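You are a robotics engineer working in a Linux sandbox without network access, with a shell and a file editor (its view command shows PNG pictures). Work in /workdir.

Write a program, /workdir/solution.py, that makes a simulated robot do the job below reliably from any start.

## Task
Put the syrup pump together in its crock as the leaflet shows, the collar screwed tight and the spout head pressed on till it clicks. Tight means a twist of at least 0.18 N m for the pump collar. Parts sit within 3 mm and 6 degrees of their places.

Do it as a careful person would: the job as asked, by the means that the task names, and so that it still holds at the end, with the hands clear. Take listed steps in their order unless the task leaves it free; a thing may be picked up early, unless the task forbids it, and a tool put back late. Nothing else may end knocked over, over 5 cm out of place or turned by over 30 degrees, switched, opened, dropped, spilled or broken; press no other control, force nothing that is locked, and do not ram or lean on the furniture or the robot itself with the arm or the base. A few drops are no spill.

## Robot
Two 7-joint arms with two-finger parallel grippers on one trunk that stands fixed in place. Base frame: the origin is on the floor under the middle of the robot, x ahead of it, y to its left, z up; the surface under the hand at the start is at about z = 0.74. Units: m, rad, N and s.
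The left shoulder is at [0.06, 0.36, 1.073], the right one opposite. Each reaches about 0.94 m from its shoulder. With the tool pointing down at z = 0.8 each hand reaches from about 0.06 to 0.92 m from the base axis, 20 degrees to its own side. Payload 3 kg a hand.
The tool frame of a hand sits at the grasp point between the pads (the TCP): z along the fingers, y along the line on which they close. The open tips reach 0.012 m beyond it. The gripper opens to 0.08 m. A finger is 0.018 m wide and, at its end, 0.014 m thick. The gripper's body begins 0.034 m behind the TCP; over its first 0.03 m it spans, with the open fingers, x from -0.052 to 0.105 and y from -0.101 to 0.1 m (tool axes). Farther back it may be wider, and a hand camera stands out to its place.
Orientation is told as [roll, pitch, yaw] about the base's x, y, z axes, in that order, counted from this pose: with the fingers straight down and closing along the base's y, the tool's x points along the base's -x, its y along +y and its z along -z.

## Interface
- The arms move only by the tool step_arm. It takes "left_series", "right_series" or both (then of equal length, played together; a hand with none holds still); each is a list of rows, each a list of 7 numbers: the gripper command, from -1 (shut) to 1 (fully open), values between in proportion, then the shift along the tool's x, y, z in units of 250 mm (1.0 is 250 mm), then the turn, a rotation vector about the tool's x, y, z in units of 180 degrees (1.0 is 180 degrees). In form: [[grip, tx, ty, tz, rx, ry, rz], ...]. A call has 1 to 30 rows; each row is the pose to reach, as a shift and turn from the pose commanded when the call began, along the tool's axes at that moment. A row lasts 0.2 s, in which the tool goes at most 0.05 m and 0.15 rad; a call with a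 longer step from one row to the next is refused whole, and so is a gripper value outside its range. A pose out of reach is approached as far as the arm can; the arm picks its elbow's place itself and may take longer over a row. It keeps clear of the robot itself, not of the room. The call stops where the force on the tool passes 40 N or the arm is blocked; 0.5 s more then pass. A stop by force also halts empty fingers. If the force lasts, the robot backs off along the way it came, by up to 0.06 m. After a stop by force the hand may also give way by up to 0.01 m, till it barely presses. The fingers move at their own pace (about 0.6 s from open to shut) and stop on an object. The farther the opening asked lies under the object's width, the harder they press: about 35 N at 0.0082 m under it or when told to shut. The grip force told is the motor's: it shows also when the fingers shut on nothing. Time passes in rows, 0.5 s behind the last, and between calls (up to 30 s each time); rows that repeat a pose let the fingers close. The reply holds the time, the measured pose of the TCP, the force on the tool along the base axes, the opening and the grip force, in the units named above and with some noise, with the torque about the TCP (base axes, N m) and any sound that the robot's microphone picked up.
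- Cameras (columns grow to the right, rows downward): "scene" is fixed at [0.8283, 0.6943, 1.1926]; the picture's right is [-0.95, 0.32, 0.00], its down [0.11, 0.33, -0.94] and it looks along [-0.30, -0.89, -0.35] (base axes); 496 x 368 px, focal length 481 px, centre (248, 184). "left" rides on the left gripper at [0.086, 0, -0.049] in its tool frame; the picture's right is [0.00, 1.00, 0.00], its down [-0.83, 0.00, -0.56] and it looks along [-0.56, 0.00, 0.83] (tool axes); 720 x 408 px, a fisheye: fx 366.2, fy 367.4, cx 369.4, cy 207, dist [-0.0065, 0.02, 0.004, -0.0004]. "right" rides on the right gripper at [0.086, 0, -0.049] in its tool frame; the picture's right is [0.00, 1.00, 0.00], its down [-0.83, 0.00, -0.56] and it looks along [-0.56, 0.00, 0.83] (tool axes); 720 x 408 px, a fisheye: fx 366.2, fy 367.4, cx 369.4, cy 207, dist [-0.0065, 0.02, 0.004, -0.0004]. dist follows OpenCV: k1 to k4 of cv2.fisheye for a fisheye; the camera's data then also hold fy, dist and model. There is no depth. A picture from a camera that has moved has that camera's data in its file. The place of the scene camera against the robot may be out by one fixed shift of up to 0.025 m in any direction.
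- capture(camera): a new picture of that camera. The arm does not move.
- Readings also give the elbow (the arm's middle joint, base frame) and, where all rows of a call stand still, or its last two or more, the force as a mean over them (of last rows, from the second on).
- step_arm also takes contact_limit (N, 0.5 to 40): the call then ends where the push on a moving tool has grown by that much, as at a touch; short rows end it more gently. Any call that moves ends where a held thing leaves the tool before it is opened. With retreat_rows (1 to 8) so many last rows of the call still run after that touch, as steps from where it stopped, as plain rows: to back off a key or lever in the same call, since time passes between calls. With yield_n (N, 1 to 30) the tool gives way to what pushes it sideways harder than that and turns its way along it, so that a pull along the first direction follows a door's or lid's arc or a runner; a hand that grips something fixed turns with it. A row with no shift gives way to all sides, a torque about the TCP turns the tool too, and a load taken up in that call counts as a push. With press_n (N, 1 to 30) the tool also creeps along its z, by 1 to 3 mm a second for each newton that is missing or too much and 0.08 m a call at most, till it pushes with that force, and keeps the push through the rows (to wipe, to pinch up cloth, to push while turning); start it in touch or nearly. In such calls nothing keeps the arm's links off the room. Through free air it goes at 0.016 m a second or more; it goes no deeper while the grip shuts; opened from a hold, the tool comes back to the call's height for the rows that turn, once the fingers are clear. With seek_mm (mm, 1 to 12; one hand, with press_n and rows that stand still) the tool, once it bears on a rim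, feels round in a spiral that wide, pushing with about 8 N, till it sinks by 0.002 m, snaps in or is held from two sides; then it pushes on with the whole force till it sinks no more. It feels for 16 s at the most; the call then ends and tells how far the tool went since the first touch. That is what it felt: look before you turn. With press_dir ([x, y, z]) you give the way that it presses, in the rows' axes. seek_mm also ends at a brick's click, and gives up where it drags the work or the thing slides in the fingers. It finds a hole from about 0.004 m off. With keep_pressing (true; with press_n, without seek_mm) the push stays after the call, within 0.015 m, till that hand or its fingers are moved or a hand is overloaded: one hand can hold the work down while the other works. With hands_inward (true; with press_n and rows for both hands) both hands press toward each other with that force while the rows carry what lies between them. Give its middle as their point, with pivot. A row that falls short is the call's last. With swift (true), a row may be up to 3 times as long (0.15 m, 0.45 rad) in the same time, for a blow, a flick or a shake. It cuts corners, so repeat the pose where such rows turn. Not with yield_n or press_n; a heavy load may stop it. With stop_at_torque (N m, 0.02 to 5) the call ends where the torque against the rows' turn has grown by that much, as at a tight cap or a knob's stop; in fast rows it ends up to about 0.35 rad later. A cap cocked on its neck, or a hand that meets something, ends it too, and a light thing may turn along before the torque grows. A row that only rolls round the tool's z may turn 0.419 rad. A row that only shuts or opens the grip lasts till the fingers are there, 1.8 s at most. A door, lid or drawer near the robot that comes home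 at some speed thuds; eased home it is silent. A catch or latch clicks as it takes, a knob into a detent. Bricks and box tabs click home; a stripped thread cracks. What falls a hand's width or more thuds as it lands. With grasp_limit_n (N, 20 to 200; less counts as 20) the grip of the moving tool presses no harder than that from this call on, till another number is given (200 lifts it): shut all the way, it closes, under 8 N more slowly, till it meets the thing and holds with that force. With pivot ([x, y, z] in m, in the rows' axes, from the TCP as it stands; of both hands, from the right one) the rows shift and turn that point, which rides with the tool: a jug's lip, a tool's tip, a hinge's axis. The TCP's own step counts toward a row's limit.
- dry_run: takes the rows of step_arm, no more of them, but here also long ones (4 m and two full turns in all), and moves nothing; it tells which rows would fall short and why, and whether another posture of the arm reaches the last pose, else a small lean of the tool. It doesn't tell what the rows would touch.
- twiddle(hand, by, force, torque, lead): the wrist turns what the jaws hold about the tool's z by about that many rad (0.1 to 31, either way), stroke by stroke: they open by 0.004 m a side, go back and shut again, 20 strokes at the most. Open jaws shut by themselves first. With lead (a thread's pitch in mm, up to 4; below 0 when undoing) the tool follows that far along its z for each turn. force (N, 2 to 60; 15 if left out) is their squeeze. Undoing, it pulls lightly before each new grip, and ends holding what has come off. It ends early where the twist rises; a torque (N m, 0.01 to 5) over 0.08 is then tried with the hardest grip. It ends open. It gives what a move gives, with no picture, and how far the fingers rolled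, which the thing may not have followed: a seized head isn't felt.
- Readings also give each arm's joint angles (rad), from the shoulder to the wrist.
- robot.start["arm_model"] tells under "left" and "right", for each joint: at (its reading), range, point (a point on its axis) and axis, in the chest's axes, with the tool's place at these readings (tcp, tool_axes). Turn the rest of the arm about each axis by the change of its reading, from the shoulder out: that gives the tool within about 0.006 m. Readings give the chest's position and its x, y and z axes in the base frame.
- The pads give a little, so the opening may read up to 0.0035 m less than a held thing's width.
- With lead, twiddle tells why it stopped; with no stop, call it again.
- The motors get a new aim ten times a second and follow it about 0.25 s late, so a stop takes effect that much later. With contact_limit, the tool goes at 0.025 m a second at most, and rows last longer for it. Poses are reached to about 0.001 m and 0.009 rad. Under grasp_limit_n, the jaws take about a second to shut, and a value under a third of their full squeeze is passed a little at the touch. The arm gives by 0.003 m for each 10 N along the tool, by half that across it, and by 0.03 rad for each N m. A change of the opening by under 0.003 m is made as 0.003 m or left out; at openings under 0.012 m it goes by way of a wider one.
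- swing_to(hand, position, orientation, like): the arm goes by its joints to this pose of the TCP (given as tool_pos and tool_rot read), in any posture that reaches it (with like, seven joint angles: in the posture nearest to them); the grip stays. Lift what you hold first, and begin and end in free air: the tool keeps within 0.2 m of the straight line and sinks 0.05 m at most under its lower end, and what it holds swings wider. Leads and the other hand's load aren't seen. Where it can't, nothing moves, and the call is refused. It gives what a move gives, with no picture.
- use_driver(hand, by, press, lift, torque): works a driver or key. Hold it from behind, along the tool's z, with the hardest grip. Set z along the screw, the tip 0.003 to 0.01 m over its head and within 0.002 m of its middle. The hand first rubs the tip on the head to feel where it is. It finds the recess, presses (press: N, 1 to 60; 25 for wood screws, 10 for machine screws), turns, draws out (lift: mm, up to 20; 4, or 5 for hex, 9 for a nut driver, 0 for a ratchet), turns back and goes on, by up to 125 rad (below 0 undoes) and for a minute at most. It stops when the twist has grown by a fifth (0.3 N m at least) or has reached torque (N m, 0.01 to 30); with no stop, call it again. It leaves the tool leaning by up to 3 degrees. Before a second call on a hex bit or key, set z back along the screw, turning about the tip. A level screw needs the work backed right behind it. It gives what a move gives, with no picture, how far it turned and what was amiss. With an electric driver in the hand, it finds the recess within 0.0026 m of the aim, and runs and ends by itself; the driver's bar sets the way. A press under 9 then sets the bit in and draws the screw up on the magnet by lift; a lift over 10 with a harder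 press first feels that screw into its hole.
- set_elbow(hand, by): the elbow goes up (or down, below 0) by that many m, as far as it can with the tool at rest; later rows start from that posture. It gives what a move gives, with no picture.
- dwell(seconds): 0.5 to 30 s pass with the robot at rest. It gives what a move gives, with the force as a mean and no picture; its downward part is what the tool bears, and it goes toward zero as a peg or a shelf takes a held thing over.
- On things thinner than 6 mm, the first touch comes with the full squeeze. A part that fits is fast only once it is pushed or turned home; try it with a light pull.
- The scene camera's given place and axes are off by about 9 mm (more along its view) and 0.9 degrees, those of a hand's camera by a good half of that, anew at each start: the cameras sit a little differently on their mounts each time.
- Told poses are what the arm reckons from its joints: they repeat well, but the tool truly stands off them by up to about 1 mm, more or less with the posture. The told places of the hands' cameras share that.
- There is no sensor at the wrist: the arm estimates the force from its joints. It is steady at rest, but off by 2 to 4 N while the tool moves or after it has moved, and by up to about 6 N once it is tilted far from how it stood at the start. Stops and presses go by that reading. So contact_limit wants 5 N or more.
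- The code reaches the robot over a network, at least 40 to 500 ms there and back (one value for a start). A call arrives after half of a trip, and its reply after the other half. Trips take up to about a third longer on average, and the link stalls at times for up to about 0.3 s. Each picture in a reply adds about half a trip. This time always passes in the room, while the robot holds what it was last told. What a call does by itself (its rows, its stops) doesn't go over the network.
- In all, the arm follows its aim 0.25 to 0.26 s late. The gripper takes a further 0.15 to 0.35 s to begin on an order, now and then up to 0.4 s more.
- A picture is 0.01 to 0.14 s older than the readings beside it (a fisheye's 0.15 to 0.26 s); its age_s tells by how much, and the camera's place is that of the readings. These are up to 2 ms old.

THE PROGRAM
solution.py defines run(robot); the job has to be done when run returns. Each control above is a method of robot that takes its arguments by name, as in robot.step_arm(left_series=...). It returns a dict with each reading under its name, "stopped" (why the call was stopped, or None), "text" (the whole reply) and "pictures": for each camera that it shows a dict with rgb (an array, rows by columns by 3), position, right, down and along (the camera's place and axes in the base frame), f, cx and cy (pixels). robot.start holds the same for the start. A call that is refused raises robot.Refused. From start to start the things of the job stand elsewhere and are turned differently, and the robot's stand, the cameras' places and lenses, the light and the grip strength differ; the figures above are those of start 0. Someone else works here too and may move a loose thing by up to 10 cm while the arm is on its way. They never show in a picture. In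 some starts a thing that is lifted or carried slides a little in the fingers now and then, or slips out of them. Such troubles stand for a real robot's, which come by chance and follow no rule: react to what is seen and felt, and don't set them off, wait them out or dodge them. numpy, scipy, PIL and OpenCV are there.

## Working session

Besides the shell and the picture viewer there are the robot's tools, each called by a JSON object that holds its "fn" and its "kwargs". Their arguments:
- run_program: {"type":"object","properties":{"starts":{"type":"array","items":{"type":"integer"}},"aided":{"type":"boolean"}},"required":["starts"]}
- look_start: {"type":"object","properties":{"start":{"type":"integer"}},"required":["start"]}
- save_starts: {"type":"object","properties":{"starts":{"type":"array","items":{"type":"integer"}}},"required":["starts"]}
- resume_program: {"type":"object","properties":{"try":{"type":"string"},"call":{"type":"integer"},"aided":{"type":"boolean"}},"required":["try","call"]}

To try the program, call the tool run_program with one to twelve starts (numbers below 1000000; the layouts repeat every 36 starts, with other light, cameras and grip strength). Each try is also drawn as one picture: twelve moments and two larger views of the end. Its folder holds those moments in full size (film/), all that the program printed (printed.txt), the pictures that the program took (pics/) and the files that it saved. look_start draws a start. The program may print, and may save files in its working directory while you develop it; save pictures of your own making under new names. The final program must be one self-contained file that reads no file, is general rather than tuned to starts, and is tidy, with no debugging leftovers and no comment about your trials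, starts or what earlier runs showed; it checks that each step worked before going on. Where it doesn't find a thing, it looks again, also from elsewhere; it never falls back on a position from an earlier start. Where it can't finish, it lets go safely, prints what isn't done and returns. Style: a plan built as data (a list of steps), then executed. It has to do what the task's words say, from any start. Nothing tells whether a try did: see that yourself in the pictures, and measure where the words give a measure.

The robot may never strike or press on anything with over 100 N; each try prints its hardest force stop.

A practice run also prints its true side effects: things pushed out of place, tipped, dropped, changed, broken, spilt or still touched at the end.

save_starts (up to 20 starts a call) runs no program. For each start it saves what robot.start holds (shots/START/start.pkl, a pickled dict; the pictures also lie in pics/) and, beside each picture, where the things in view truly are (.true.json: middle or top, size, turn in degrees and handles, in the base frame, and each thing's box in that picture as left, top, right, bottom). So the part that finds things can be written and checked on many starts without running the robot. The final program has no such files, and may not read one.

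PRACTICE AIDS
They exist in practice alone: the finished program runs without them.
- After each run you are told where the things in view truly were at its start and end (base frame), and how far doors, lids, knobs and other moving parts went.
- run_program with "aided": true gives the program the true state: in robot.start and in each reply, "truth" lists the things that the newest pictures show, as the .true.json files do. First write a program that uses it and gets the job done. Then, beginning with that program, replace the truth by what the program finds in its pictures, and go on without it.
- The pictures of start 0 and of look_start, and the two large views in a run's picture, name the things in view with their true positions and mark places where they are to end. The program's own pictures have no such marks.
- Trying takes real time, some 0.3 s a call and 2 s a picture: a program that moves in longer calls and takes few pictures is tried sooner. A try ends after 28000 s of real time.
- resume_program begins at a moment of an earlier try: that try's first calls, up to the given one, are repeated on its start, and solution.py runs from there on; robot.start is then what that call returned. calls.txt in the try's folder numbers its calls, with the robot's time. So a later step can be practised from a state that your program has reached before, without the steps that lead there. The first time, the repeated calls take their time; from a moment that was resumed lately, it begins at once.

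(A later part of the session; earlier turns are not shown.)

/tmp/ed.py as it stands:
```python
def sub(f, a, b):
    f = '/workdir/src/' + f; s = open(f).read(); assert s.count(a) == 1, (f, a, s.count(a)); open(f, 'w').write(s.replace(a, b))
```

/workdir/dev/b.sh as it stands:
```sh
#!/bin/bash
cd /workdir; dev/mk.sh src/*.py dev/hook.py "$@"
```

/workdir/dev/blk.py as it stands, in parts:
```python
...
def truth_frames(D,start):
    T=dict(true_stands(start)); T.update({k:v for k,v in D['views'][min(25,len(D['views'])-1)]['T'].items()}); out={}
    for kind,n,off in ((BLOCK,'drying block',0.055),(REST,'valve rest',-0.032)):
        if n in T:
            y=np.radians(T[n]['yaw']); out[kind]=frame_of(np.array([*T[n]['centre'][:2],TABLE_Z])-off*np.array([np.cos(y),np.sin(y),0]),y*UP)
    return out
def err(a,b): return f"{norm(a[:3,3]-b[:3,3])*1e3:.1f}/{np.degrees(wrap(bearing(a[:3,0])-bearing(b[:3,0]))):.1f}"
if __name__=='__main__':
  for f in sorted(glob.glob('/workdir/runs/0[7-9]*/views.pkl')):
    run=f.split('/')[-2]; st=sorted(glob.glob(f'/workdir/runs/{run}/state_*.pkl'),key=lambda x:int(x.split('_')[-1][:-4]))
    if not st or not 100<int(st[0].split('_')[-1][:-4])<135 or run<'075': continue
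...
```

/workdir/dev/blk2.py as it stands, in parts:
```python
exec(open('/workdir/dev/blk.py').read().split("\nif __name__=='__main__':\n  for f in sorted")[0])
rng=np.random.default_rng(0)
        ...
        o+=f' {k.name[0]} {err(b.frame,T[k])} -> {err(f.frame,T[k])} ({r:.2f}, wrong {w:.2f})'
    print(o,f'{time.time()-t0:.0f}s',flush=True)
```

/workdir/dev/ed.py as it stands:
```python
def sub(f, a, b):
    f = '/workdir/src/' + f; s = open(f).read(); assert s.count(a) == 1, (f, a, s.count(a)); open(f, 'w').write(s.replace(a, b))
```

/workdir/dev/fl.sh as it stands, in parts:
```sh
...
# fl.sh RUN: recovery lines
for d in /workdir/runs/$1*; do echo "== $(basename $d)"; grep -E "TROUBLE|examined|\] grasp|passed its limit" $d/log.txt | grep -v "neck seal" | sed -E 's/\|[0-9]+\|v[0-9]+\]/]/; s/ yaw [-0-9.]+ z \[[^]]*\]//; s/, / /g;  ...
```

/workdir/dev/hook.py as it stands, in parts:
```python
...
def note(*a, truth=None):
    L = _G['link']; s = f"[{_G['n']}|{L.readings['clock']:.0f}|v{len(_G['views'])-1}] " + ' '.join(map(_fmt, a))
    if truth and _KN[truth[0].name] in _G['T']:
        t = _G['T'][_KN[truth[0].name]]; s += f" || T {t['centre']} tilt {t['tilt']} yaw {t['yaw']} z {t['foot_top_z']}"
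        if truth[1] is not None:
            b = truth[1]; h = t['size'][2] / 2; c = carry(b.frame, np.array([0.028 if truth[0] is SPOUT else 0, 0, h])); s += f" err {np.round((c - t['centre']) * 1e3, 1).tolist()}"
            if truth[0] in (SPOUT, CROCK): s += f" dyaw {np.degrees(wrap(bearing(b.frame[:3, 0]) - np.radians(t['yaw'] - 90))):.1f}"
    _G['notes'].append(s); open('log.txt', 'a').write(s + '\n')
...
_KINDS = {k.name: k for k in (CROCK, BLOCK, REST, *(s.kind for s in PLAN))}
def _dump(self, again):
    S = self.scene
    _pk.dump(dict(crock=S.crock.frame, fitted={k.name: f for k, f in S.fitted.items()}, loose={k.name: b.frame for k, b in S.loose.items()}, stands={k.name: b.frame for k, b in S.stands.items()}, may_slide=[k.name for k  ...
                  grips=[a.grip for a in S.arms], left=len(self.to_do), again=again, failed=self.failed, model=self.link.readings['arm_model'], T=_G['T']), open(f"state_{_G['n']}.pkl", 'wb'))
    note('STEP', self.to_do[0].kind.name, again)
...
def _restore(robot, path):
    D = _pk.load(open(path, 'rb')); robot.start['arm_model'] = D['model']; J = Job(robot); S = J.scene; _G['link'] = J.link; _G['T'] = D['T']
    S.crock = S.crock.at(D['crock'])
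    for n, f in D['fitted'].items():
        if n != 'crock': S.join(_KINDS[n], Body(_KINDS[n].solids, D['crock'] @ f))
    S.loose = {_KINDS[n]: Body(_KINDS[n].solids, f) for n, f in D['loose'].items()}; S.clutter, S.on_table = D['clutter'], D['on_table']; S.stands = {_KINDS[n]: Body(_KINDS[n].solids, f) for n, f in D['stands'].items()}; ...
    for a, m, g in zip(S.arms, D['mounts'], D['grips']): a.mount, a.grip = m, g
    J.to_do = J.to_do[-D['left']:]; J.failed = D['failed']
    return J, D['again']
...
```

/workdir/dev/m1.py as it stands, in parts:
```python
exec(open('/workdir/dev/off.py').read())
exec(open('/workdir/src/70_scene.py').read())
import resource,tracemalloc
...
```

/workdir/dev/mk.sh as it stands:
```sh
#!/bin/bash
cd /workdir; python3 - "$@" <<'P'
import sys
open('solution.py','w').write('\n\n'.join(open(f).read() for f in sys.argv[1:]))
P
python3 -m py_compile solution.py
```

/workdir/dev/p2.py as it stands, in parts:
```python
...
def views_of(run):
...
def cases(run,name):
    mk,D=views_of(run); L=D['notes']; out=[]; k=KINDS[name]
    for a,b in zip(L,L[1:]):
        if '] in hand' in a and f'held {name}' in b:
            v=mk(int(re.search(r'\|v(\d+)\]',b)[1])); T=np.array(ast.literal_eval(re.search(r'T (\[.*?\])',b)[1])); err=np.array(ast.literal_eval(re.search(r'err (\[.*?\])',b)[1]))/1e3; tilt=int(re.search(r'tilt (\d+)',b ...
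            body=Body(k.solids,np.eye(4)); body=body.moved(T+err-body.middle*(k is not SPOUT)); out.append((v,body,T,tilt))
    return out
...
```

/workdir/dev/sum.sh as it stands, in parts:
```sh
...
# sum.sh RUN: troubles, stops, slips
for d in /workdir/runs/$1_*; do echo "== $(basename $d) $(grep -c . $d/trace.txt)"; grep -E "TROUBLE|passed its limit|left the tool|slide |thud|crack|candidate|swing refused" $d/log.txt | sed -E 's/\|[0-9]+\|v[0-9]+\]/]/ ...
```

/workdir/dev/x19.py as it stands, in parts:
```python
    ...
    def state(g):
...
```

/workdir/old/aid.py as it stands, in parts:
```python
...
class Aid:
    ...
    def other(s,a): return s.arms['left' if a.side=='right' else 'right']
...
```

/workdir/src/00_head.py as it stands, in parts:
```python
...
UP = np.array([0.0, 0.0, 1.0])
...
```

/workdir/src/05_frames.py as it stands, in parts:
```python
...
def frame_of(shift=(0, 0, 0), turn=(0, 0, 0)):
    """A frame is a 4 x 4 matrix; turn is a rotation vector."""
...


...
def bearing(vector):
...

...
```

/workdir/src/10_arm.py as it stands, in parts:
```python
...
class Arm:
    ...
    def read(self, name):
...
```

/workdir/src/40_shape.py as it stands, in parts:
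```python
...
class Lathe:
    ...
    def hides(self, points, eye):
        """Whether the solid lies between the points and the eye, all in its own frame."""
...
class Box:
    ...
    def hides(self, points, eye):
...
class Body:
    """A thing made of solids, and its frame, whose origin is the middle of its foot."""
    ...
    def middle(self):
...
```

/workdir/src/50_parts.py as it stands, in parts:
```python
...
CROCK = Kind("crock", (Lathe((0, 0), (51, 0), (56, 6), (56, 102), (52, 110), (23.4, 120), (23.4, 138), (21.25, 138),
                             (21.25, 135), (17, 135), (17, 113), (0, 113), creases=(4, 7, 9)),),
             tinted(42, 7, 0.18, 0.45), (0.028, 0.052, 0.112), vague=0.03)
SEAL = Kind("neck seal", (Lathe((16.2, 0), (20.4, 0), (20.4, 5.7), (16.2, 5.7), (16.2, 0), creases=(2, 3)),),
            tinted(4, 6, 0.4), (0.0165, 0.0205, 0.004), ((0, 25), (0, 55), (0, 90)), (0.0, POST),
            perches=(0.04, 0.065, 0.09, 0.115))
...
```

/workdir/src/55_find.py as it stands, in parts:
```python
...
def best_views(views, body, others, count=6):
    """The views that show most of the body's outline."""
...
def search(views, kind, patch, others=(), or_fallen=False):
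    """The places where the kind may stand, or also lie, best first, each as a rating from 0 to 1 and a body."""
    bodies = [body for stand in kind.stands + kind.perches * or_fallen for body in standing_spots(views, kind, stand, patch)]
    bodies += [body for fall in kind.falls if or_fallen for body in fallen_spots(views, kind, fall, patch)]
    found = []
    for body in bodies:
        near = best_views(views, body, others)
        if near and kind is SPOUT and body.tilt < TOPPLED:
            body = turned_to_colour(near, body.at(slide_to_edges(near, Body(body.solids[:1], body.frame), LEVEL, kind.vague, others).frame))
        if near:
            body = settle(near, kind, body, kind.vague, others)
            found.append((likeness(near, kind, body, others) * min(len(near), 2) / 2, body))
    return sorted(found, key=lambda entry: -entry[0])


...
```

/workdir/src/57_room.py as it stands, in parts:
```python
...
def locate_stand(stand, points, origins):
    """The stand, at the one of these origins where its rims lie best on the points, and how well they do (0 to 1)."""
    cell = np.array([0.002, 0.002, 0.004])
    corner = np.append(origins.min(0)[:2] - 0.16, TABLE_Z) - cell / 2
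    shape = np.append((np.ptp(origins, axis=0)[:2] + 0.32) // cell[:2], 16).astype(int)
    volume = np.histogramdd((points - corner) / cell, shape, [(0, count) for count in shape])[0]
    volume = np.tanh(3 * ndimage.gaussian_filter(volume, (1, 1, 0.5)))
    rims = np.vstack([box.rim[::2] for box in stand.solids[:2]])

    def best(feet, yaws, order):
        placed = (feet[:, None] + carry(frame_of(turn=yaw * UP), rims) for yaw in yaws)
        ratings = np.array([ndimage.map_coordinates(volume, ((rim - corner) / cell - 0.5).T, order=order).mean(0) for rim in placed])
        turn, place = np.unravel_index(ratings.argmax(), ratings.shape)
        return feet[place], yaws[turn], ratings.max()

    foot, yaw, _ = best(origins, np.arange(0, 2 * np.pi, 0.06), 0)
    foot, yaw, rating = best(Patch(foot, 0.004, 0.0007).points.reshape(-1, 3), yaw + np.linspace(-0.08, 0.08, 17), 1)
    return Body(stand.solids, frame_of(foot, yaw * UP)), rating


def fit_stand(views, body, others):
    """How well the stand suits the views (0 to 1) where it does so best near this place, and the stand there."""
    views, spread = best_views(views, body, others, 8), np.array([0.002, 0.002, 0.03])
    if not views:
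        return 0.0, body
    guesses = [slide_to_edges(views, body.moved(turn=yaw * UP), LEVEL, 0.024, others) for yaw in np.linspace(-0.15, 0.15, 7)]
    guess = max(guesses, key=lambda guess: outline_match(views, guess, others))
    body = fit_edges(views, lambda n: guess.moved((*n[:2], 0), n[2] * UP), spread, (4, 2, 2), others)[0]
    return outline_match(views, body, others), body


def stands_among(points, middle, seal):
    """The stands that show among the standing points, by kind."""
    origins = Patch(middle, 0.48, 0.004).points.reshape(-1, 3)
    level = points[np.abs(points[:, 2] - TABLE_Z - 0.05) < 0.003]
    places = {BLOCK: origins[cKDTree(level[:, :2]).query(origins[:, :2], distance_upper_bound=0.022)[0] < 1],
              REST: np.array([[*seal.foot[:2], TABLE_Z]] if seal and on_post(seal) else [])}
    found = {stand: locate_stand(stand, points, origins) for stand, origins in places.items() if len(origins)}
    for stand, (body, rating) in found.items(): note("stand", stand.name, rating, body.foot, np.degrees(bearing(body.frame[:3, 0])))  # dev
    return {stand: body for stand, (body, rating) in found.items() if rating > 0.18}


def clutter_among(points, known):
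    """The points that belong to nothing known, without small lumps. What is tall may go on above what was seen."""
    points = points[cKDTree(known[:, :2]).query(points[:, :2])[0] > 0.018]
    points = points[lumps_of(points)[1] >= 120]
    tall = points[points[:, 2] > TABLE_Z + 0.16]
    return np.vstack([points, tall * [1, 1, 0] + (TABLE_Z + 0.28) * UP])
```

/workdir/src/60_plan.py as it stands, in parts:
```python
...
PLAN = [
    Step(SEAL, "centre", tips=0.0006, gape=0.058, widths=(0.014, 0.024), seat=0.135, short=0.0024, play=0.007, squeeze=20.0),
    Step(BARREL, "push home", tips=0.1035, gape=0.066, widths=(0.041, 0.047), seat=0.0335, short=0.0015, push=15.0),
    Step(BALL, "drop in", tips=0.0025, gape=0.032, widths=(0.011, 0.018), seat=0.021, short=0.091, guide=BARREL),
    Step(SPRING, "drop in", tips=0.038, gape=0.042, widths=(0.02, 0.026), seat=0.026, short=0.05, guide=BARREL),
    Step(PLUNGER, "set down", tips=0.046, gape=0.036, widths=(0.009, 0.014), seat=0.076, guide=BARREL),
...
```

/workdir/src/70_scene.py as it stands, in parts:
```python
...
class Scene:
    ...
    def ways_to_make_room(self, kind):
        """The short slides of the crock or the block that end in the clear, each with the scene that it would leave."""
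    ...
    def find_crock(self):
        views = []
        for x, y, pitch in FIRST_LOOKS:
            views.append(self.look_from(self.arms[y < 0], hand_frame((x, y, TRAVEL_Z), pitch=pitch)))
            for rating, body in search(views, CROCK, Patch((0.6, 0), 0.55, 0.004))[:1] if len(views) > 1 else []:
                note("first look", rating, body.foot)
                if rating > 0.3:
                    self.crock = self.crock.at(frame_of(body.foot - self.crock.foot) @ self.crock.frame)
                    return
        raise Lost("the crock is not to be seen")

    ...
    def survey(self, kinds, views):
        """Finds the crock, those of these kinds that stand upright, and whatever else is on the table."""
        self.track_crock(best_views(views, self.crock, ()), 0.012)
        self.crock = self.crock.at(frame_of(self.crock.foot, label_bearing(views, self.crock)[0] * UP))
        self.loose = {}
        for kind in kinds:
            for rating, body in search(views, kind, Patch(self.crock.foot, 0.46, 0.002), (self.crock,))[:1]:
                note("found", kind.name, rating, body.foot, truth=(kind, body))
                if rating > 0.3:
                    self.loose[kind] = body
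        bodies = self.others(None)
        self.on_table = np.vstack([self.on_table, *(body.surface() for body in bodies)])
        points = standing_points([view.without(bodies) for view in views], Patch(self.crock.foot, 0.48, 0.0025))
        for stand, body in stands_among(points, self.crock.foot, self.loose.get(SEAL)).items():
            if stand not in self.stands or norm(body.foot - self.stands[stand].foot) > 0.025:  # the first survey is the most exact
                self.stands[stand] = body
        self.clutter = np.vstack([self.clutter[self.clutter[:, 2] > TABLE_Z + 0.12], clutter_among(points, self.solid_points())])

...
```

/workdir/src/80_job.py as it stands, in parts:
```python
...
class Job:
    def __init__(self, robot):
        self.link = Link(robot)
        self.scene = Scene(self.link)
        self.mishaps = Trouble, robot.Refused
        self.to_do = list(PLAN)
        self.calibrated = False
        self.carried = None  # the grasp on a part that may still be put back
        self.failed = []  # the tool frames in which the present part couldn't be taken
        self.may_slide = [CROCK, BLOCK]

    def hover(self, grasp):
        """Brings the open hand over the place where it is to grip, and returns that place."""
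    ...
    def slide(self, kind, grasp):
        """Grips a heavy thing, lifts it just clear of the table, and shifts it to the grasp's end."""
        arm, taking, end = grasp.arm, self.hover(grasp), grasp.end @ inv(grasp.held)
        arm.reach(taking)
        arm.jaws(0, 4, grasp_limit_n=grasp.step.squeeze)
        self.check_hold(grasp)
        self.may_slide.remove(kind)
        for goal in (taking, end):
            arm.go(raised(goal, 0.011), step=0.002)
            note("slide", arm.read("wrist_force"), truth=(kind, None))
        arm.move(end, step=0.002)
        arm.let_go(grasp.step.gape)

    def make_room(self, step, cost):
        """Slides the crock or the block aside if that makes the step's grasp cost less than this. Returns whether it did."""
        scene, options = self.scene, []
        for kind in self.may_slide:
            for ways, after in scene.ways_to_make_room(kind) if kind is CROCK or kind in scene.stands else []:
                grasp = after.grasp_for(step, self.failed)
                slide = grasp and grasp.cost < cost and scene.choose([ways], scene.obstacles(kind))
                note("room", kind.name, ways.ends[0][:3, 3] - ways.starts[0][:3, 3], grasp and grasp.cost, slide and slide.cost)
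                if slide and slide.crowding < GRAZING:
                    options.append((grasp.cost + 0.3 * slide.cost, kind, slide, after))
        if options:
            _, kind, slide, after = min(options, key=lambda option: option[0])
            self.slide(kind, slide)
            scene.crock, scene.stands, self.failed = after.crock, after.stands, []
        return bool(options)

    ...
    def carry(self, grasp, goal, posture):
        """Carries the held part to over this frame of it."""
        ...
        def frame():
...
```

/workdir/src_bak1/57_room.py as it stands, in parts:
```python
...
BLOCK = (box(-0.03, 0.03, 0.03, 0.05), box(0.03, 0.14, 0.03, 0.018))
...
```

```bash
cd /workdir; cat > /tmp/e.py <<'E'
exec(open('dev/ed.py').read())
sub('57_room.py','''    """The stand, at the one of these origins where its rims lie best on the points, and how well they do (0 to 1)."""''','''    """The stand, at the one of these origins and so turned that its rims lie best on the points."""''')
s=open('src/57_room.py').read()
a=s.index("\n    def best(feet, yaws, order):"); b=s.index("def fit_stand(")
s=s[:a]+'''    turns = [frame_of(turn=yaw * UP) for yaw in np.arange(0, 2 * np.pi, 0.06)]
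    ratings = np.array([ndimage.map_coordinates(volume, ((origins[:, None] + carry(turn, rims) - corner) / cell - 0.5).T, order=0).mean(0)
                        for turn in turns])
    turn, origin = np.unravel_index(ratings.argmax(), ratings.shape)
    return Body(stand.solids, frame_of(origins[origin]) @ turns[turn])


'''+s[b:]
a=s.index("    found = {stand: locate_stand("); b=s.index("\n\ndef clutter_among")
s=s[:a]+"    return {stand: locate_stand(stand, points, origins) for stand, origins in places.items() if len(origins)}\n"+s[b:]
s=s.replace('"""The stands that show among the standing points, by kind."""','"""A first guess at each stand among the standing points, by kind."""')
open('src/57_room.py','w').write(s)
sub('70_scene.py','''        for stand, body in stands_among(points, self.crock.foot, self.loose.get(SEAL)).items():
            if stand not in self.stands or norm(body.foot - self.stands[stand].foot) > 0.025:  # the first survey is the most exact
                self.stands[stand] = body
''','''        for stand, guess in [*stands_among(points, self.crock.foot, self.loose.get(SEAL)).items(), *self.stands.items()]:
            match, body = fit_stand(views, guess, bodies)
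            note("stand", stand.name, match, body.foot, np.degrees(bearing(body.frame[:3, 0])))
            if match > 0.48:
                self.stands[stand] = body
''')
sub('80_job.py','        self.may_slide = [CROCK, BLOCK]\n','        self.slides = {CROCK: 2, BLOCK: 2}  # how many tries at sliding each are left\n')
sub('80_job.py','''        arm, taking, end = grasp.arm, self.hover(grasp), grasp.end @ inv(grasp.held)
''','''        self.slides[kind] -= 1
        arm, taking, end = grasp.arm, self.hover(grasp), grasp.end @ inv(grasp.held)
''')
sub('80_job.py','        self.may_slide.remove(kind)\n','        self.slides[kind] = 0\n')
sub('80_job.py','''        for kind in self.may_slide:
            for ways, after in scene.ways_to_make_room(kind) if kind is CROCK or kind in scene.stands else []:
''','''        for kind in (CROCK, *scene.stands):
            for ways, after in scene.ways_to_make_room(kind) if self.slides.get(kind) else []:
''')
h=open('dev/hook.py').read()
h=h.replace("may_slide=[k.name for k in self.may_slide]","may_slide=[k.name for k in self.slides if self.slides[k]]").replace("J.may_slide = [_KINDS[n] for n in D['may_slide']]","J.slides = {_KINDS[n]: 2 for n in D['may_slide']}")
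open('dev/hook.py','w').write(h)
E
python3 /tmp/e.py; sed -n '/^def locate_stand/,/^def clutter_among/p' src/57_room.py; f(){ sed -E 's/stop step_arm stopped in row/r/; s/\((left|right) hand\): the force on the tool//; s/changed by as much.*None//; s/\(the readings.*None//; s/, /,/g; s/\|[0-9]+\|/|/' | cut -c1-130; }; echo 3040; awk '/STEP spring/{f=1} /STEP plunger/{f=0} f' runs/091_start3040/log.txt | grep -E "grasp|gripped|in hand|lowered|TROUBLE|examined|inside" | f; echo 3029;  awk '/STEP spout/{f=1} f' runs/091_start3029/log.txt | grep -E "grasp|TROUBLE|examined|on seat" | f; echo 3044; grep -B2 -A2 "passed its" runs/091_start3044/log.txt | f
```

```text
def locate_stand(stand, points, origins):
    """The stand, at the one of these origins and so turned that its rims lie best on the points."""
    cell = np.array([0.002, 0.002, 0.004])
    corner = np.append(origins.min(0)[:2] - 0.16, TABLE_Z) - cell / 2
    shape = np.append((np.ptp(origins, axis=0)[:2] + 0.32) // cell[:2], 16).astype(int)
    volume = np.histogramdd((points - corner) / cell, shape, [(0, count) for count in shape])[0]
    volume = np.tanh(3 * ndimage.gaussian_filter(volume, (1, 1, 0.5)))
    rims = np.vstack([box.rim[::2] for box in stand.solids[:2]])
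    turns = [frame_of(turn=yaw * UP) for yaw in np.arange(0, 2 * np.pi, 0.06)]
    ratings = np.array([ndimage.map_coordinates(volume, ((origins[:, None] + carry(turn, rims) - corner) / cell - 0.5).T, order=0).mean(0)
                        for turn in turns])
    turn, origin = np.unravel_index(ratings.argmax(), ratings.shape)
    return Body(stand.solids, frame_of(origins[origin]) @ turns[turn])


def fit_stand(views, body, others):
    """How well the stand suits the views (0 to 1) where it does so best near this place, and the stand there."""
    views, spread = best_views(views, body, others, 8), np.array([0.002, 0.002, 0.03])
    if not views:
        return 0.0, body
    guesses = [slide_to_edges(views, body.moved(turn=yaw * UP), LEVEL, 0.024, others) for yaw in np.linspace(-0.15, 0.15, 7)]
    guess = max(guesses, key=lambda guess: outline_match(views, guess, others))
    body = fit_edges(views, lambda n: guess.moved((*n[:2], 0), n[2] * UP), spread, (4, 2, 2), others)[0]
    return outline_match(views, body, others), body


def stands_among(points, middle, seal):
    """A first guess at each stand among the standing points, by kind."""
    origins = Patch(middle, 0.48, 0.004).points.reshape(-1, 3)
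    level = points[np.abs(points[:, 2] - TABLE_Z - 0.05) < 0.003]
    places = {BLOCK: origins[cKDTree(level[:, :2]).query(origins[:, :2], distance_upper_bound=0.022)[0] < 1],
              REST: np.array([[*seal.foot[:2], TABLE_Z]] if seal and on_post(seal) else [])}
    return {stand: locate_stand(stand, points, origins) for stand, origins in places.items() if len(origins)}


def clutter_among(points, known):
3040
[392|v59] grasp spring drop in left 1.05 0.0004664 0 0
[413|v62] gripped spring [-2.3,0.4,-0.0]
[418|v63] in hand 0.3921 [-0.0,0.3,-0.1] [-0.0,0.1,0.0] 0.5747 [0.0,0.1,-3.1]
[421|v64] in hand 0.5707 [-0.0,0.1,-0.0] [-0.0,0.0,0.0] 0.3098 [-0.1,0.2,-24.2]
[426|v64] lowered spring 32.12 [0.1,-0.0]
[432|v64] lowered spring 32.13 [1.7,-0.7]
[438|v64] lowered spring 32.12 [-0.2,1.3]
[444|v64] lowered spring 31.92 [-0.6,-1.8]
[450|v64] lowered spring 31.86 [1.5,-0.3]
[456|v64] lowered spring 32.42 [-1.4,0.2]
[462|v64] lowered spring 31.72 [0.8,-1.7]
[466|v65] in hand 0.4088 [-0.0,0.1,-0.0] [0.0,0.0,0.0] 0.3627 [-0.1,0.1,-23.4]
[470|v65] lowered spring 31.69 [0.3,-0.6]
[476|v65] lowered spring 31.98 [2.6,-0.4]
[482|v65] lowered spring 32.28 [-1.1,2.2]
[488|v65] lowered spring 31.59 [-0.6,-2.7]
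[494|v65] lowered spring 32.29 [1.8,1.5]
[500|v65] lowered spring 32.28 [-3.0,-0.3]
[506|v65] lowered spring 31.2 [1.2,-3.3]
[507|v65] TROUBLE the spring doesn't go in
[583|v80] inside spring 1.653 0.06648
[604|v84] examined spring 0.7807 [0.707,0.0903,0.765] 0
[604|v84] grasp spring drop in left 1.049 0.0004071 0 0
[625|v87] gripped spring [0.1,-0.3,-0.0]
[630|v88] in hand 0.7042 [0.1,0.0,-0.0] [0.0,0.0,0.0] 0.6671 [0.0,0.1,1.0]
[633|v89] in hand 0.7 [-0.2,0.1,-0.0] [-0.1,0.0,-0.0] 0.6586 [-0.1,0.3,0.9]
[637|v89] lowered spring 0.763 [-0.5,0.1]
[648|v90] inside spring 1.727 0.5879
3029
[813|v119] grasp spout head click on left 0.5875 3.373e-08 0 8.538e-07
[836|v122] TROUBLE the left arm stopped: stopped in row 4 (left hand): the held thing left the tool; the commanded pose is now the
[909|v138] on seat spout head -0.001142 [0.1,-0.1,12.7] [-0.4,0.2,75.1]
[930|v142] examined spout head 0.6136 [0.6009,-0.0036,0.7555] 0
[941|v144] on seat portion ring 0.7143 [1.6,0.2,0.3] [-0.3,-0.7,-0.0]
[947|v145] TROUBLE the spout head is out of reach
[1018|v161] on seat spout head -0.0004211 [-0.1,-1.3,7.3] [-2.0,0.4,75.9]
[1039|v165] examined spout head 0.5979 [0.5088,0.0627,0.7602] 85.7
[1050|v167] on seat portion ring 0.7183 [1.5,0.4,0.2] [0.0,-0.1,0.0]
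[1056|v168] grasp spout head lay aside right 5.555 0.2871 57.05 28.65
[1107|v174] examined spout head 0.7964 [0.4635,0.0874,0.7555] 0
[1107|v174] grasp spout head click on right 0.6246 0.007273 0 8.538e-07
[1159|v181] on seat spout head 0.6143 [1.2,0.5,0.4] [0.9,-0.6,3.0]
3044
[571|v80]   stop twiddle the twist at the wrist rose to the torque asked for None [0.6011,-0.0361,0.896] [1.0,1.1,0.0] 0.0682
[571|v80] twiddle 0.716 the twist at the wrist rose to the torque asked for [0.6011,-0.0361,0.896]
[574|v80]   r 2  passed its limit at 49 N  [0.6017,-0.0353,0.8952] [-2.6,0.8,3.0] 0.0542
[574|v80] tight stopped in row 2  passed its limit at 49 N (the readings are from after the stop); the commanded pose is now the m
[578|v80]   stop twiddle the twist at the wrist rose to the torque asked for None [0.6016,-0.0353,0.8966] [1.0,1.5,-0.3] 0.0691
[578|v80] twiddle 0 the twist at the wrist rose to the torque asked for [0.6016,-0.0353,0.8966]
```

```bash
cd /workdir; cat > /tmp/e.py <<'E'
exec(open('dev/ed.py').read())
sub('55_find.py','''    for body in bodies:
        near = best_views(views, body, others)
''','''    for body in bodies:
        buried = any(other.hides(body.middle[None], body.middle + UP)[0] for other in others)
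        near = [] if buried else best_views(views, body, others)
''')
E
python3 /tmp/e.py; cat > dev/blk3.py <<'E'
exec(open('/workdir/dev/blk.py').read().split("\nif __name__=='__main__':\n  for f in sorted")[0])
out=[]
def note(*a,**k):
    if a[0]=='stand': out.append(f'{a[1][0]}{a[2]:.2f}')
for run in sys.argv[1:]:
    st=sorted(glob.glob(f'/workdir/runs/{run}/state_*.pkl'),key=lambda x:int(x.split('_')[-1][:-4]))
    mk,D=views_of(run); T=truth_frames(D,int(run.split('start')[1])); o=run.replace('_start','_'); t0=time.time()
    J=state(st[0]); S=J.scene; S.stands={}; S.clutter=S.clutter[:0]; n0=len(state(st[0]).scene.clutter)
    S.survey([s.kind for s in PLAN],[mk(i) for i in range(2,26)])
    o+=f" {out} {[k.name[0]+err(b.frame,T[k]) for k,b in S.stands.items() if k in T]} loose {len(S.loose)} clutter {n0}>{len(S.clutter)}"; out.clear()
    for a,b in zip(D['notes'],D['notes'][1:]):
        if 'first look' in a and '] crock' in b and int(re.search(r'\|v(\d+)',b)[1])>30:
            n=int(re.search(r'\|v(\d+)',b)[1]); k=int(b[1:].split('|')[0]); s=[x for x in st if int(x.split('_')[-1][:-4])<k][-1]
            J=state(s); S2=J.scene; S2.stands=dict(S.stands); S2.survey([s.kind for s in J.to_do],[mk(i) for i in range(n-11,n+1)])
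            o+=f" || {out} {[k.name[0]+err(b.frame,T[k]) for k,b in S2.stands.items() if k in T]}"; out.clear(); break
    print(o.replace("'",''),f'{time.time()-t0:.0f}s',flush=True)
E
export OMP_NUM_THREADS=1; timeout 570 python3 dev/blk3.py 091_start3034 078_start119 091_start3029 091_start3040 079_start126 > /tmp/c1.txt 2>&1 & timeout 570 python3 dev/blk3.py 091_start3026 083_start2051 083_start2030 082_start176 078_start124 > /tmp/c2.txt 2>&1; wait; cat /tmp/c1.txt /tmp/c2.txt
```

```text
091_3034 [b0.62, r0.67] [b1.2/0.0, r1.8/0.3] loose 7 clutter 7963>7869 || [b0.60, b0.60, r0.62] [b1.1/0.0, r2.1/-0.3] 24s
078_119 [b0.70, r0.55] [b0.6/0.1, r1.4/-0.5] loose 8 clutter 7279>7021 || [b0.71, b0.71, r0.57] [b0.5/-0.2, r0.8/-0.3] 22s
091_3029 [b0.66, r0.73] [b0.5/-0.1, r1.0/0.3] loose 8 clutter 7572>7492 || [b0.69, b0.69, r0.70] [b0.6/-0.2, r2.9/1.0] 24s
091_3040 [b0.75, r0.72] [b0.4/-0.1, r0.7/0.4] loose 8 clutter 7983>7877 || [b0.76, b0.76, r0.71] [b0.4/-0.1, r3.2/2.2] 22s
079_126 [b0.64, r0.66] [b1.0/0.0, r1.0/1.4] loose 8 clutter 9205>8889 13s
091_3026 [b0.55, r0.63] [b0.2/0.0, r0.9/-0.1] loose 8 clutter 8104>8215 || [b0.63, r0.63, b0.63, r0.63] [b0.8/0.1, r0.7/-0.3] 24s
083_2051 [b0.62, r0.25] [b1.0/0.0] loose 8 clutter 8179>8631 || [b0.54, b0.54] [b1.6/0.1] 20s
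083_2030 [b0.67, r0.69] [b0.5/0.0, r0.8/-0.2] loose 8 clutter 7482>7387 || [b0.71, b0.71, r0.68] [b0.7/-0.0, r2.8/-0.3] 23s
082_176 [b0.66, r0.64] [b0.2/0.2, r0.0/0.0] loose 8 clutter 7726>7745 || [b0.71, b0.71, r0.56] [b0.8/0.4, r1.8/-0.9] 22s
078_124 [b0.61, r0.66] [b0.6/0.1, r1.3/0.5] loose 8 clutter 8315>8099 || [b0.51, b0.51, r0.55] [b0.4/0.2, r1.1/1.5] 20s
```

```bash
cd /workdir; dev/b.sh; wc -l solution.py
```

```text
2054 solution.py
```

{"fn": "run_program", "kwargs": {"starts": [3034,3027,3033,3036,3043,3049]}}

```text
start 3034: the program ran to its end; ended at 2319 s after 1029 calls; force stops 0; side effects: none; picture: runs/092_start3034/film.png
truly, at the start (base frame, m): neck seal middle [0.602, 0.139, 0.759], turned -106.0 degrees; pump barrel middle [0.816, 0.297, 0.796], turned -104.0 degrees; valve ball middle [0.868, 0.153, 0.748], turned 16.0 degrees; pump spring middle [0.586, -0.171, 0.765], turned 116.0 degrees; pump plunger middle [0.705, -0.09, 0.779], turned -172.0 degrees; portion ring middle [0.369, -0.079, 0.747], turned 4.0 degrees; pump collar middle [0.462, -0.141, 0.752], turned 58.0 degrees; spout head middle [0.491, 0.045, 0.755], turned -79.0 degrees; syrup crock middle [0.601, -0.035, 0.809], turned -135.0 degrees; valve rest middle [0.61, 0.169, 0.75], turned -106.0 degrees; syrup pump leaflet middle [0.858, -0.215, 0.873], turned -129.0 degrees
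truly, at the end (base frame, m): pump plunger middle [0.601, -0.031, 0.89], turned 129.0 degrees; portion ring middle [0.6, -0.031, 0.899], turned -90.0 degrees; pump collar middle [0.6, -0.031, 0.879], turned 28.0 degrees; spout head middle [0.581, -0.011, 0.932], turned -136.0 degrees
Mishap at the ball: the ball is not to be seen.
Mishap at the ball: room had to be made at the ball.
Mishap at the portion ring: the portion ring is not where it was.
The pump is put together, the collar is tight and the spout head has clicked.
cpu 132 calls 1029 views 164

start 3027: the program ran to its end; ended at 1352 s after 708 calls; force stops 0; side effects: none; picture: runs/092_start3027/film.png
truly, at the start (base frame, m): neck seal middle [0.616, 0.169, 0.759], turned -154.0 degrees; pump barrel middle [0.683, 0.315, 0.796], turned 83.0 degrees; valve ball middle [0.868, 0.289, 0.748], turned -52.0 degrees; pump spring middle [0.715, 0.128, 0.765], turned 67.0 degrees; pump plunger middle [0.657, -0.103, 0.779], turned 36.0 degrees; portion ring middle [0.505, 0.093, 0.747], turned 72.0 degrees; pump collar middle [0.532, -0.05, 0.752], turned 50.0 degrees; spout head middle [0.424, -0.004, 0.755], turned -109.0 degrees; syrup pump leaflet middle [0.818, -0.229, 0.873], turned -123.0 degrees; syrup crock middle [0.672, 0.035, 0.809], turned -135.0 degrees; valve rest middle [0.645, 0.183, 0.75], turned -154.0 degrees
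truly, at the end (base frame, m): pump plunger middle [0.674, 0.036, 0.89], turned -90.0 degrees; portion ring middle [0.674, 0.037, 0.899], turned 44.0 degrees; pump collar middle [0.674, 0.036, 0.879], turned -15.0 degrees; spout head middle [0.656, 0.058, 0.932], turned -140.0 degrees
The pump is put together, the collar is tight and the spout head has clicked.
cpu 65 calls 708 views 98

start 3033: the program ran to its end; ended at 1512 s after 698 calls; force stops 0; side effects: none; picture: runs/092_start3033/film.png
truly, at the start (base frame, m): neck seal middle [0.596, 0.1, 0.759], turned -150.0 degrees; pump barrel middle [0.502, 0.065, 0.796], turned 113.0 degrees; valve ball middle [0.733, -0.094, 0.748], turned 72.0 degrees; pump spring middle [0.666, 0.254, 0.765], turned -77.0 degrees; pump plunger middle [0.655, 0.004, 0.779], turned 120.0 degrees; portion ring middle [0.652, -0.221, 0.747], turned 156.0 degrees; pump collar middle [0.378, -0.248, 0.752], turned 48.0 degrees; spout head middle [0.526, -0.208, 0.755], turned 45.0 degrees; valve rest middle [0.624, 0.116, 0.75], turned -150.0 degrees; drying block middle [0.76, 0.025, 0.765], turned -135.0 degrees; syrup crock middle [0.601, -0.106, 0.809], turned -135.0 degrees; syrup pump leaflet middle [0.791, -0.362, 0.873], turned -131.0 degrees; teal muesli card middle [0.868, 0.356, 0.771], turned -135.0 degrees; orange granola card middle [0.837, 0.387, 0.771], turned -135.0 degrees; card holder middle [0.852, 0.371, 0.751], turned -135.0 degrees; hopper seal middle [0.936, 0.288, 0.747], turned -135.0 degrees
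truly, at the end (base frame, m): pump plunger middle [0.6, -0.105, 0.89], turned -13.0 degrees; portion ring middle [0.6, -0.105, 0.899], turned -15.0 degrees; pump collar middle [0.6, -0.105, 0.879], turned -145.0 degrees; spout head middle [0.581, -0.084, 0.933], turned -138.0 degrees
The pump is put together, the collar is tight and the spout head has clicked.
cpu 68 calls 698 views 98

start 3036: the program ran to its end; ended at 1583 s after 915 calls; force stops 1, the hardest at 54 N; side effects: none; picture: runs/092_start3036/film.png
truly, at the start (base frame, m): neck seal middle [0.728, 0.192, 0.759], turned -137.0 degrees; pump barrel middle [0.873, 0.232, 0.796], turned -58.0 degrees; valve ball middle [0.504, 0.158, 0.748], turned 0.0 degrees; pump spring middle [0.599, 0.229, 0.765], turned 91.0 degrees; pump plunger middle [0.593, 0.095, 0.779], turned 145.0 degrees; portion ring middle [0.539, 0.108, 0.747], turned 120.0 degrees; pump collar middle [0.528, -0.1, 0.752], turned 102.0 degrees; spout head middle [0.578, -0.154, 0.755], turned 135.0 degrees; syrup crock middle [0.636, 0.0, 0.809], turned -135.0 degrees; syrup pump leaflet middle [0.741, -0.224, 0.873], turned -140.0 degrees; valve rest middle [0.752, 0.214, 0.75], turned -137.0 degrees
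truly, at the end (base frame, m): pump plunger middle [0.642, 0.005, 0.89], turned 11.0 degrees; portion ring middle [0.641, 0.005, 0.899], turned -38.0 degrees; pump collar middle [0.643, 0.005, 0.879], turned -172.0 degrees; spout head middle [0.627, 0.029, 0.932], turned -149.0 degrees
Mishap at the plunger: the plunger doesn't go in.
The pump is put together, the collar is tight and the spout head has clicked.
cpu 88 calls 915 views 124

start 3043: the program ran to its end; ended at 2053 s after 1047 calls; force stops 0; side effects: none; picture: runs/092_start3043/film.png
truly, at the start (base frame, m): neck seal middle [0.549, 0.104, 0.759], turned -122.0 degrees; pump barrel middle [0.572, 0.011, 0.796], turned -138.0 degrees; valve ball middle [0.844, -0.005, 0.748], turned 19.0 degrees; pump spring middle [0.499, 0.042, 0.765], turned -144.0 degrees; pump plunger middle [0.711, 0.199, 0.779], turned 69.0 degrees; portion ring middle [0.532, -0.096, 0.747], turned -17.0 degrees; pump collar middle [0.513, -0.245, 0.752], turned -147.0 degrees; spout head middle [0.389, -0.192, 0.755], turned -155.0 degrees; syrup pump leaflet middle [0.778, -0.324, 0.873], turned -138.0 degrees; syrup crock middle [0.636, -0.071, 0.809], turned -135.0 degrees; valve rest middle [0.566, 0.131, 0.75], turned -122.0 degrees
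truly, at the end (base frame, m): pump plunger middle [0.637, -0.069, 0.89], turned 11.0 degrees; portion ring middle [0.637, -0.069, 0.899], turned -62.0 degrees; pump collar middle [0.637, -0.07, 0.879], turned 1.0 degrees; spout head middle [0.622, -0.046, 0.932], turned -147.0 degrees
Mishap at the neck seal: the right arm stopped: stopped in row 8 (right hand): the held thing left the tool.
Mishap at the spring: the right arm stopped: stopped in row 11 (right hand): the held thing left the tool.
Mishap at the spout head: the spout head is not where it was.
The pump is put together, the collar is tight and the spout head has clicked.
cpu 185 calls 1047 views 166

start 3049: the program ran to its end; ended at 1358 s after 714 calls; force stops 0; side effects: none; picture: runs/092_start3049/film.png
truly, at the start (base frame, m): neck seal middle [0.426, 0.176, 0.759], turned -102.0 degrees; pump barrel middle [0.723, 0.216, 0.796], turned 56.0 degrees; valve ball middle [0.55, -0.06, 0.748], turned 60.0 degrees; pump spring middle [0.473, 0.031, 0.765], turned 114.0 degrees; pump plunger middle [0.585, -0.137, 0.779], turned 25.0 degrees; portion ring middle [0.447, -0.028, 0.747], turned 71.0 degrees; pump collar middle [0.688, -0.079, 0.752], turned 31.0 degrees; spout head middle [0.445, -0.115, 0.755], turned 65.0 degrees; drying block middle [0.62, 0.255, 0.765], turned -90.0 degrees; valve rest middle [0.433, 0.208, 0.75], turned -102.0 degrees; syrup crock middle [0.6, 0.05, 0.809], turned -90.0 degrees; teal muesli card middle [0.462, 0.565, 0.771], turned -90.0 degrees; hopper seal middle [0.558, 0.566, 0.747], turned -90.0 degrees; orange granola card middle [0.418, 0.565, 0.771], turned -90.0 degrees; card holder middle [0.44, 0.565, 0.751],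 turned -90.0 degrees
truly, at the end (base frame, m): pump plunger middle [0.602, 0.051, 0.89], turned 55.0 degrees; portion ring middle [0.601, 0.051, 0.899], turned -154.0 degrees; pump collar middle [0.601, 0.051, 0.879], turned -135.0 degrees; spout head middle [0.574, 0.051, 0.932], turned -91.0 degrees; orange granola card middle [0.418, 0.565, 0.771], turned -90.0 degrees; teal muesli card middle [0.462, 0.565, 0.771], turned -90.0 degrees; card holder middle [0.44, 0.565, 0.751], turned -90.0 degrees; wheel knob middle [0.45, 0.678, 0.75], turned -90.0 degrees; hopper seal middle [0.558, 0.566, 0.747], turned -90.0 degrees; wheel housing middle [0.558, 0.658, 0.77], turned -90.0 degrees
The pump is put together, the collar is tight and the spout head has clicked.
cpu 66 calls 714 views 98
```

```bash
cd /workdir; ls; ls runs | tail -12; grep '] label' runs/092_start3036/log.txt; grep '] label' runs/092_start3043/log.txt; cat dev/final.sh; cat dev/endcheck.py
```

```text
__pycache__
dev
final_v1.py
old
pics
runs
shots
solution.py
src
src_bak1
src_bak2
src_bak3
src_bak4
src_bak5
src_bak6
src_bak7
start0
tab.py
tab.txt
091_start3026
091_start3029
091_start3034
091_start3040
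091_start3044
091_start3050
092_start3027
092_start3033
092_start3034
092_start3036
092_start3043
092_start3049
[856|1495|v116] label 120.5 0.9518
[868|1731|v133] label 125 0.9535
[989|1958|v158] label 123.5 0.9961
#!/bin/bash
# builds the clean solution.py
cd /workdir; python3 - <<'P'
import glob,re
s='\n\n'.join(open(f).read() for f in sorted(glob.glob('src/*.py')))
s=''.join(l for l in s.splitlines(True) if not re.match(r'\s*note\(',l) and not l.rstrip().endswith('# dev'))
open('solution.py','w').write(s)
P
python3 -m py_compile solution.py; grep -n -E "\bnote\(|# dev" solution.py; wc -l solution.py
"""endcheck.py RUN x y [RUN x y ...]: the crock's turn (as the truth tells it) from the saved pictures of the spout step"""
exec(open('/workdir/dev/st.py').read())
import json
class A:
    opening=0.08; mount=np.eye(4)
def load(f):
    p=json.load(open(f[:-4]+'.json')); p['rgb']=cv2.imread(f)[...,::-1].copy()
    cam=frame_with(p['position'],[p[a] for a in ('right','down','along')])
    a=A(); a.frame=cam@inv(frame_with(LENS,[[0,1,0],[-.829,0,-.559],[-.559,0,.829]])); return View(p,a)
for run,x,y in zip(*[iter(sys.argv[1:])]*3):
    F=sorted(glob.glob(f'/workdir/runs/{run}/pics/*.png'),key=lambda f:int(f.split('/')[-1].split('_')[0]))[-12:]
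    out=[]
    for f in F:
        v=load(f); c=Body(CROCK.solids,frame_of((float(x),float(y),TABLE_Z)))
        if not v.shows(v.project(c.middle)): continue
        c=settle([v],CROCK,c,0.012); a,r=label_bearing([v],c)
        if r>0.8: out.append((f.split('/')[-1][:-4],round(np.degrees(wrap(a+np.pi/2)),1),round(float(r),2)))
    print(run,[(n,float(a),r) for n,a,r in out])
```

```bash
cd /workdir; cat runs/092_start3036/printed.txt; echo; cat runs/092_start3043/printed.txt; timeout 500 python3 dev/endcheck.py 092_start3036 .642 .005 092_start3043 .637 -.069
```

```text
Mishap at the plunger: the plunger doesn't go in.
The pump is put together, the collar is tight and the spout head has clicked.
cpu 88 calls 915 views 124

Mishap at the neck seal: the right arm stopped: stopped in row 8 (right hand): the held thing left the tool.
Mishap at the spring: the right arm stopped: stopped in row 11 (right hand): the held thing left the tool.
Mishap at the spout head: the spout head is not where it was.
The pump is put together, the collar is tight and the spout head has clicked.
cpu 185 calls 1047 views 166
092_start3036 [('919_left', -150.0, 0.9)]
092_start3043 [('1056_left', -145.5, 0.98)]
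```

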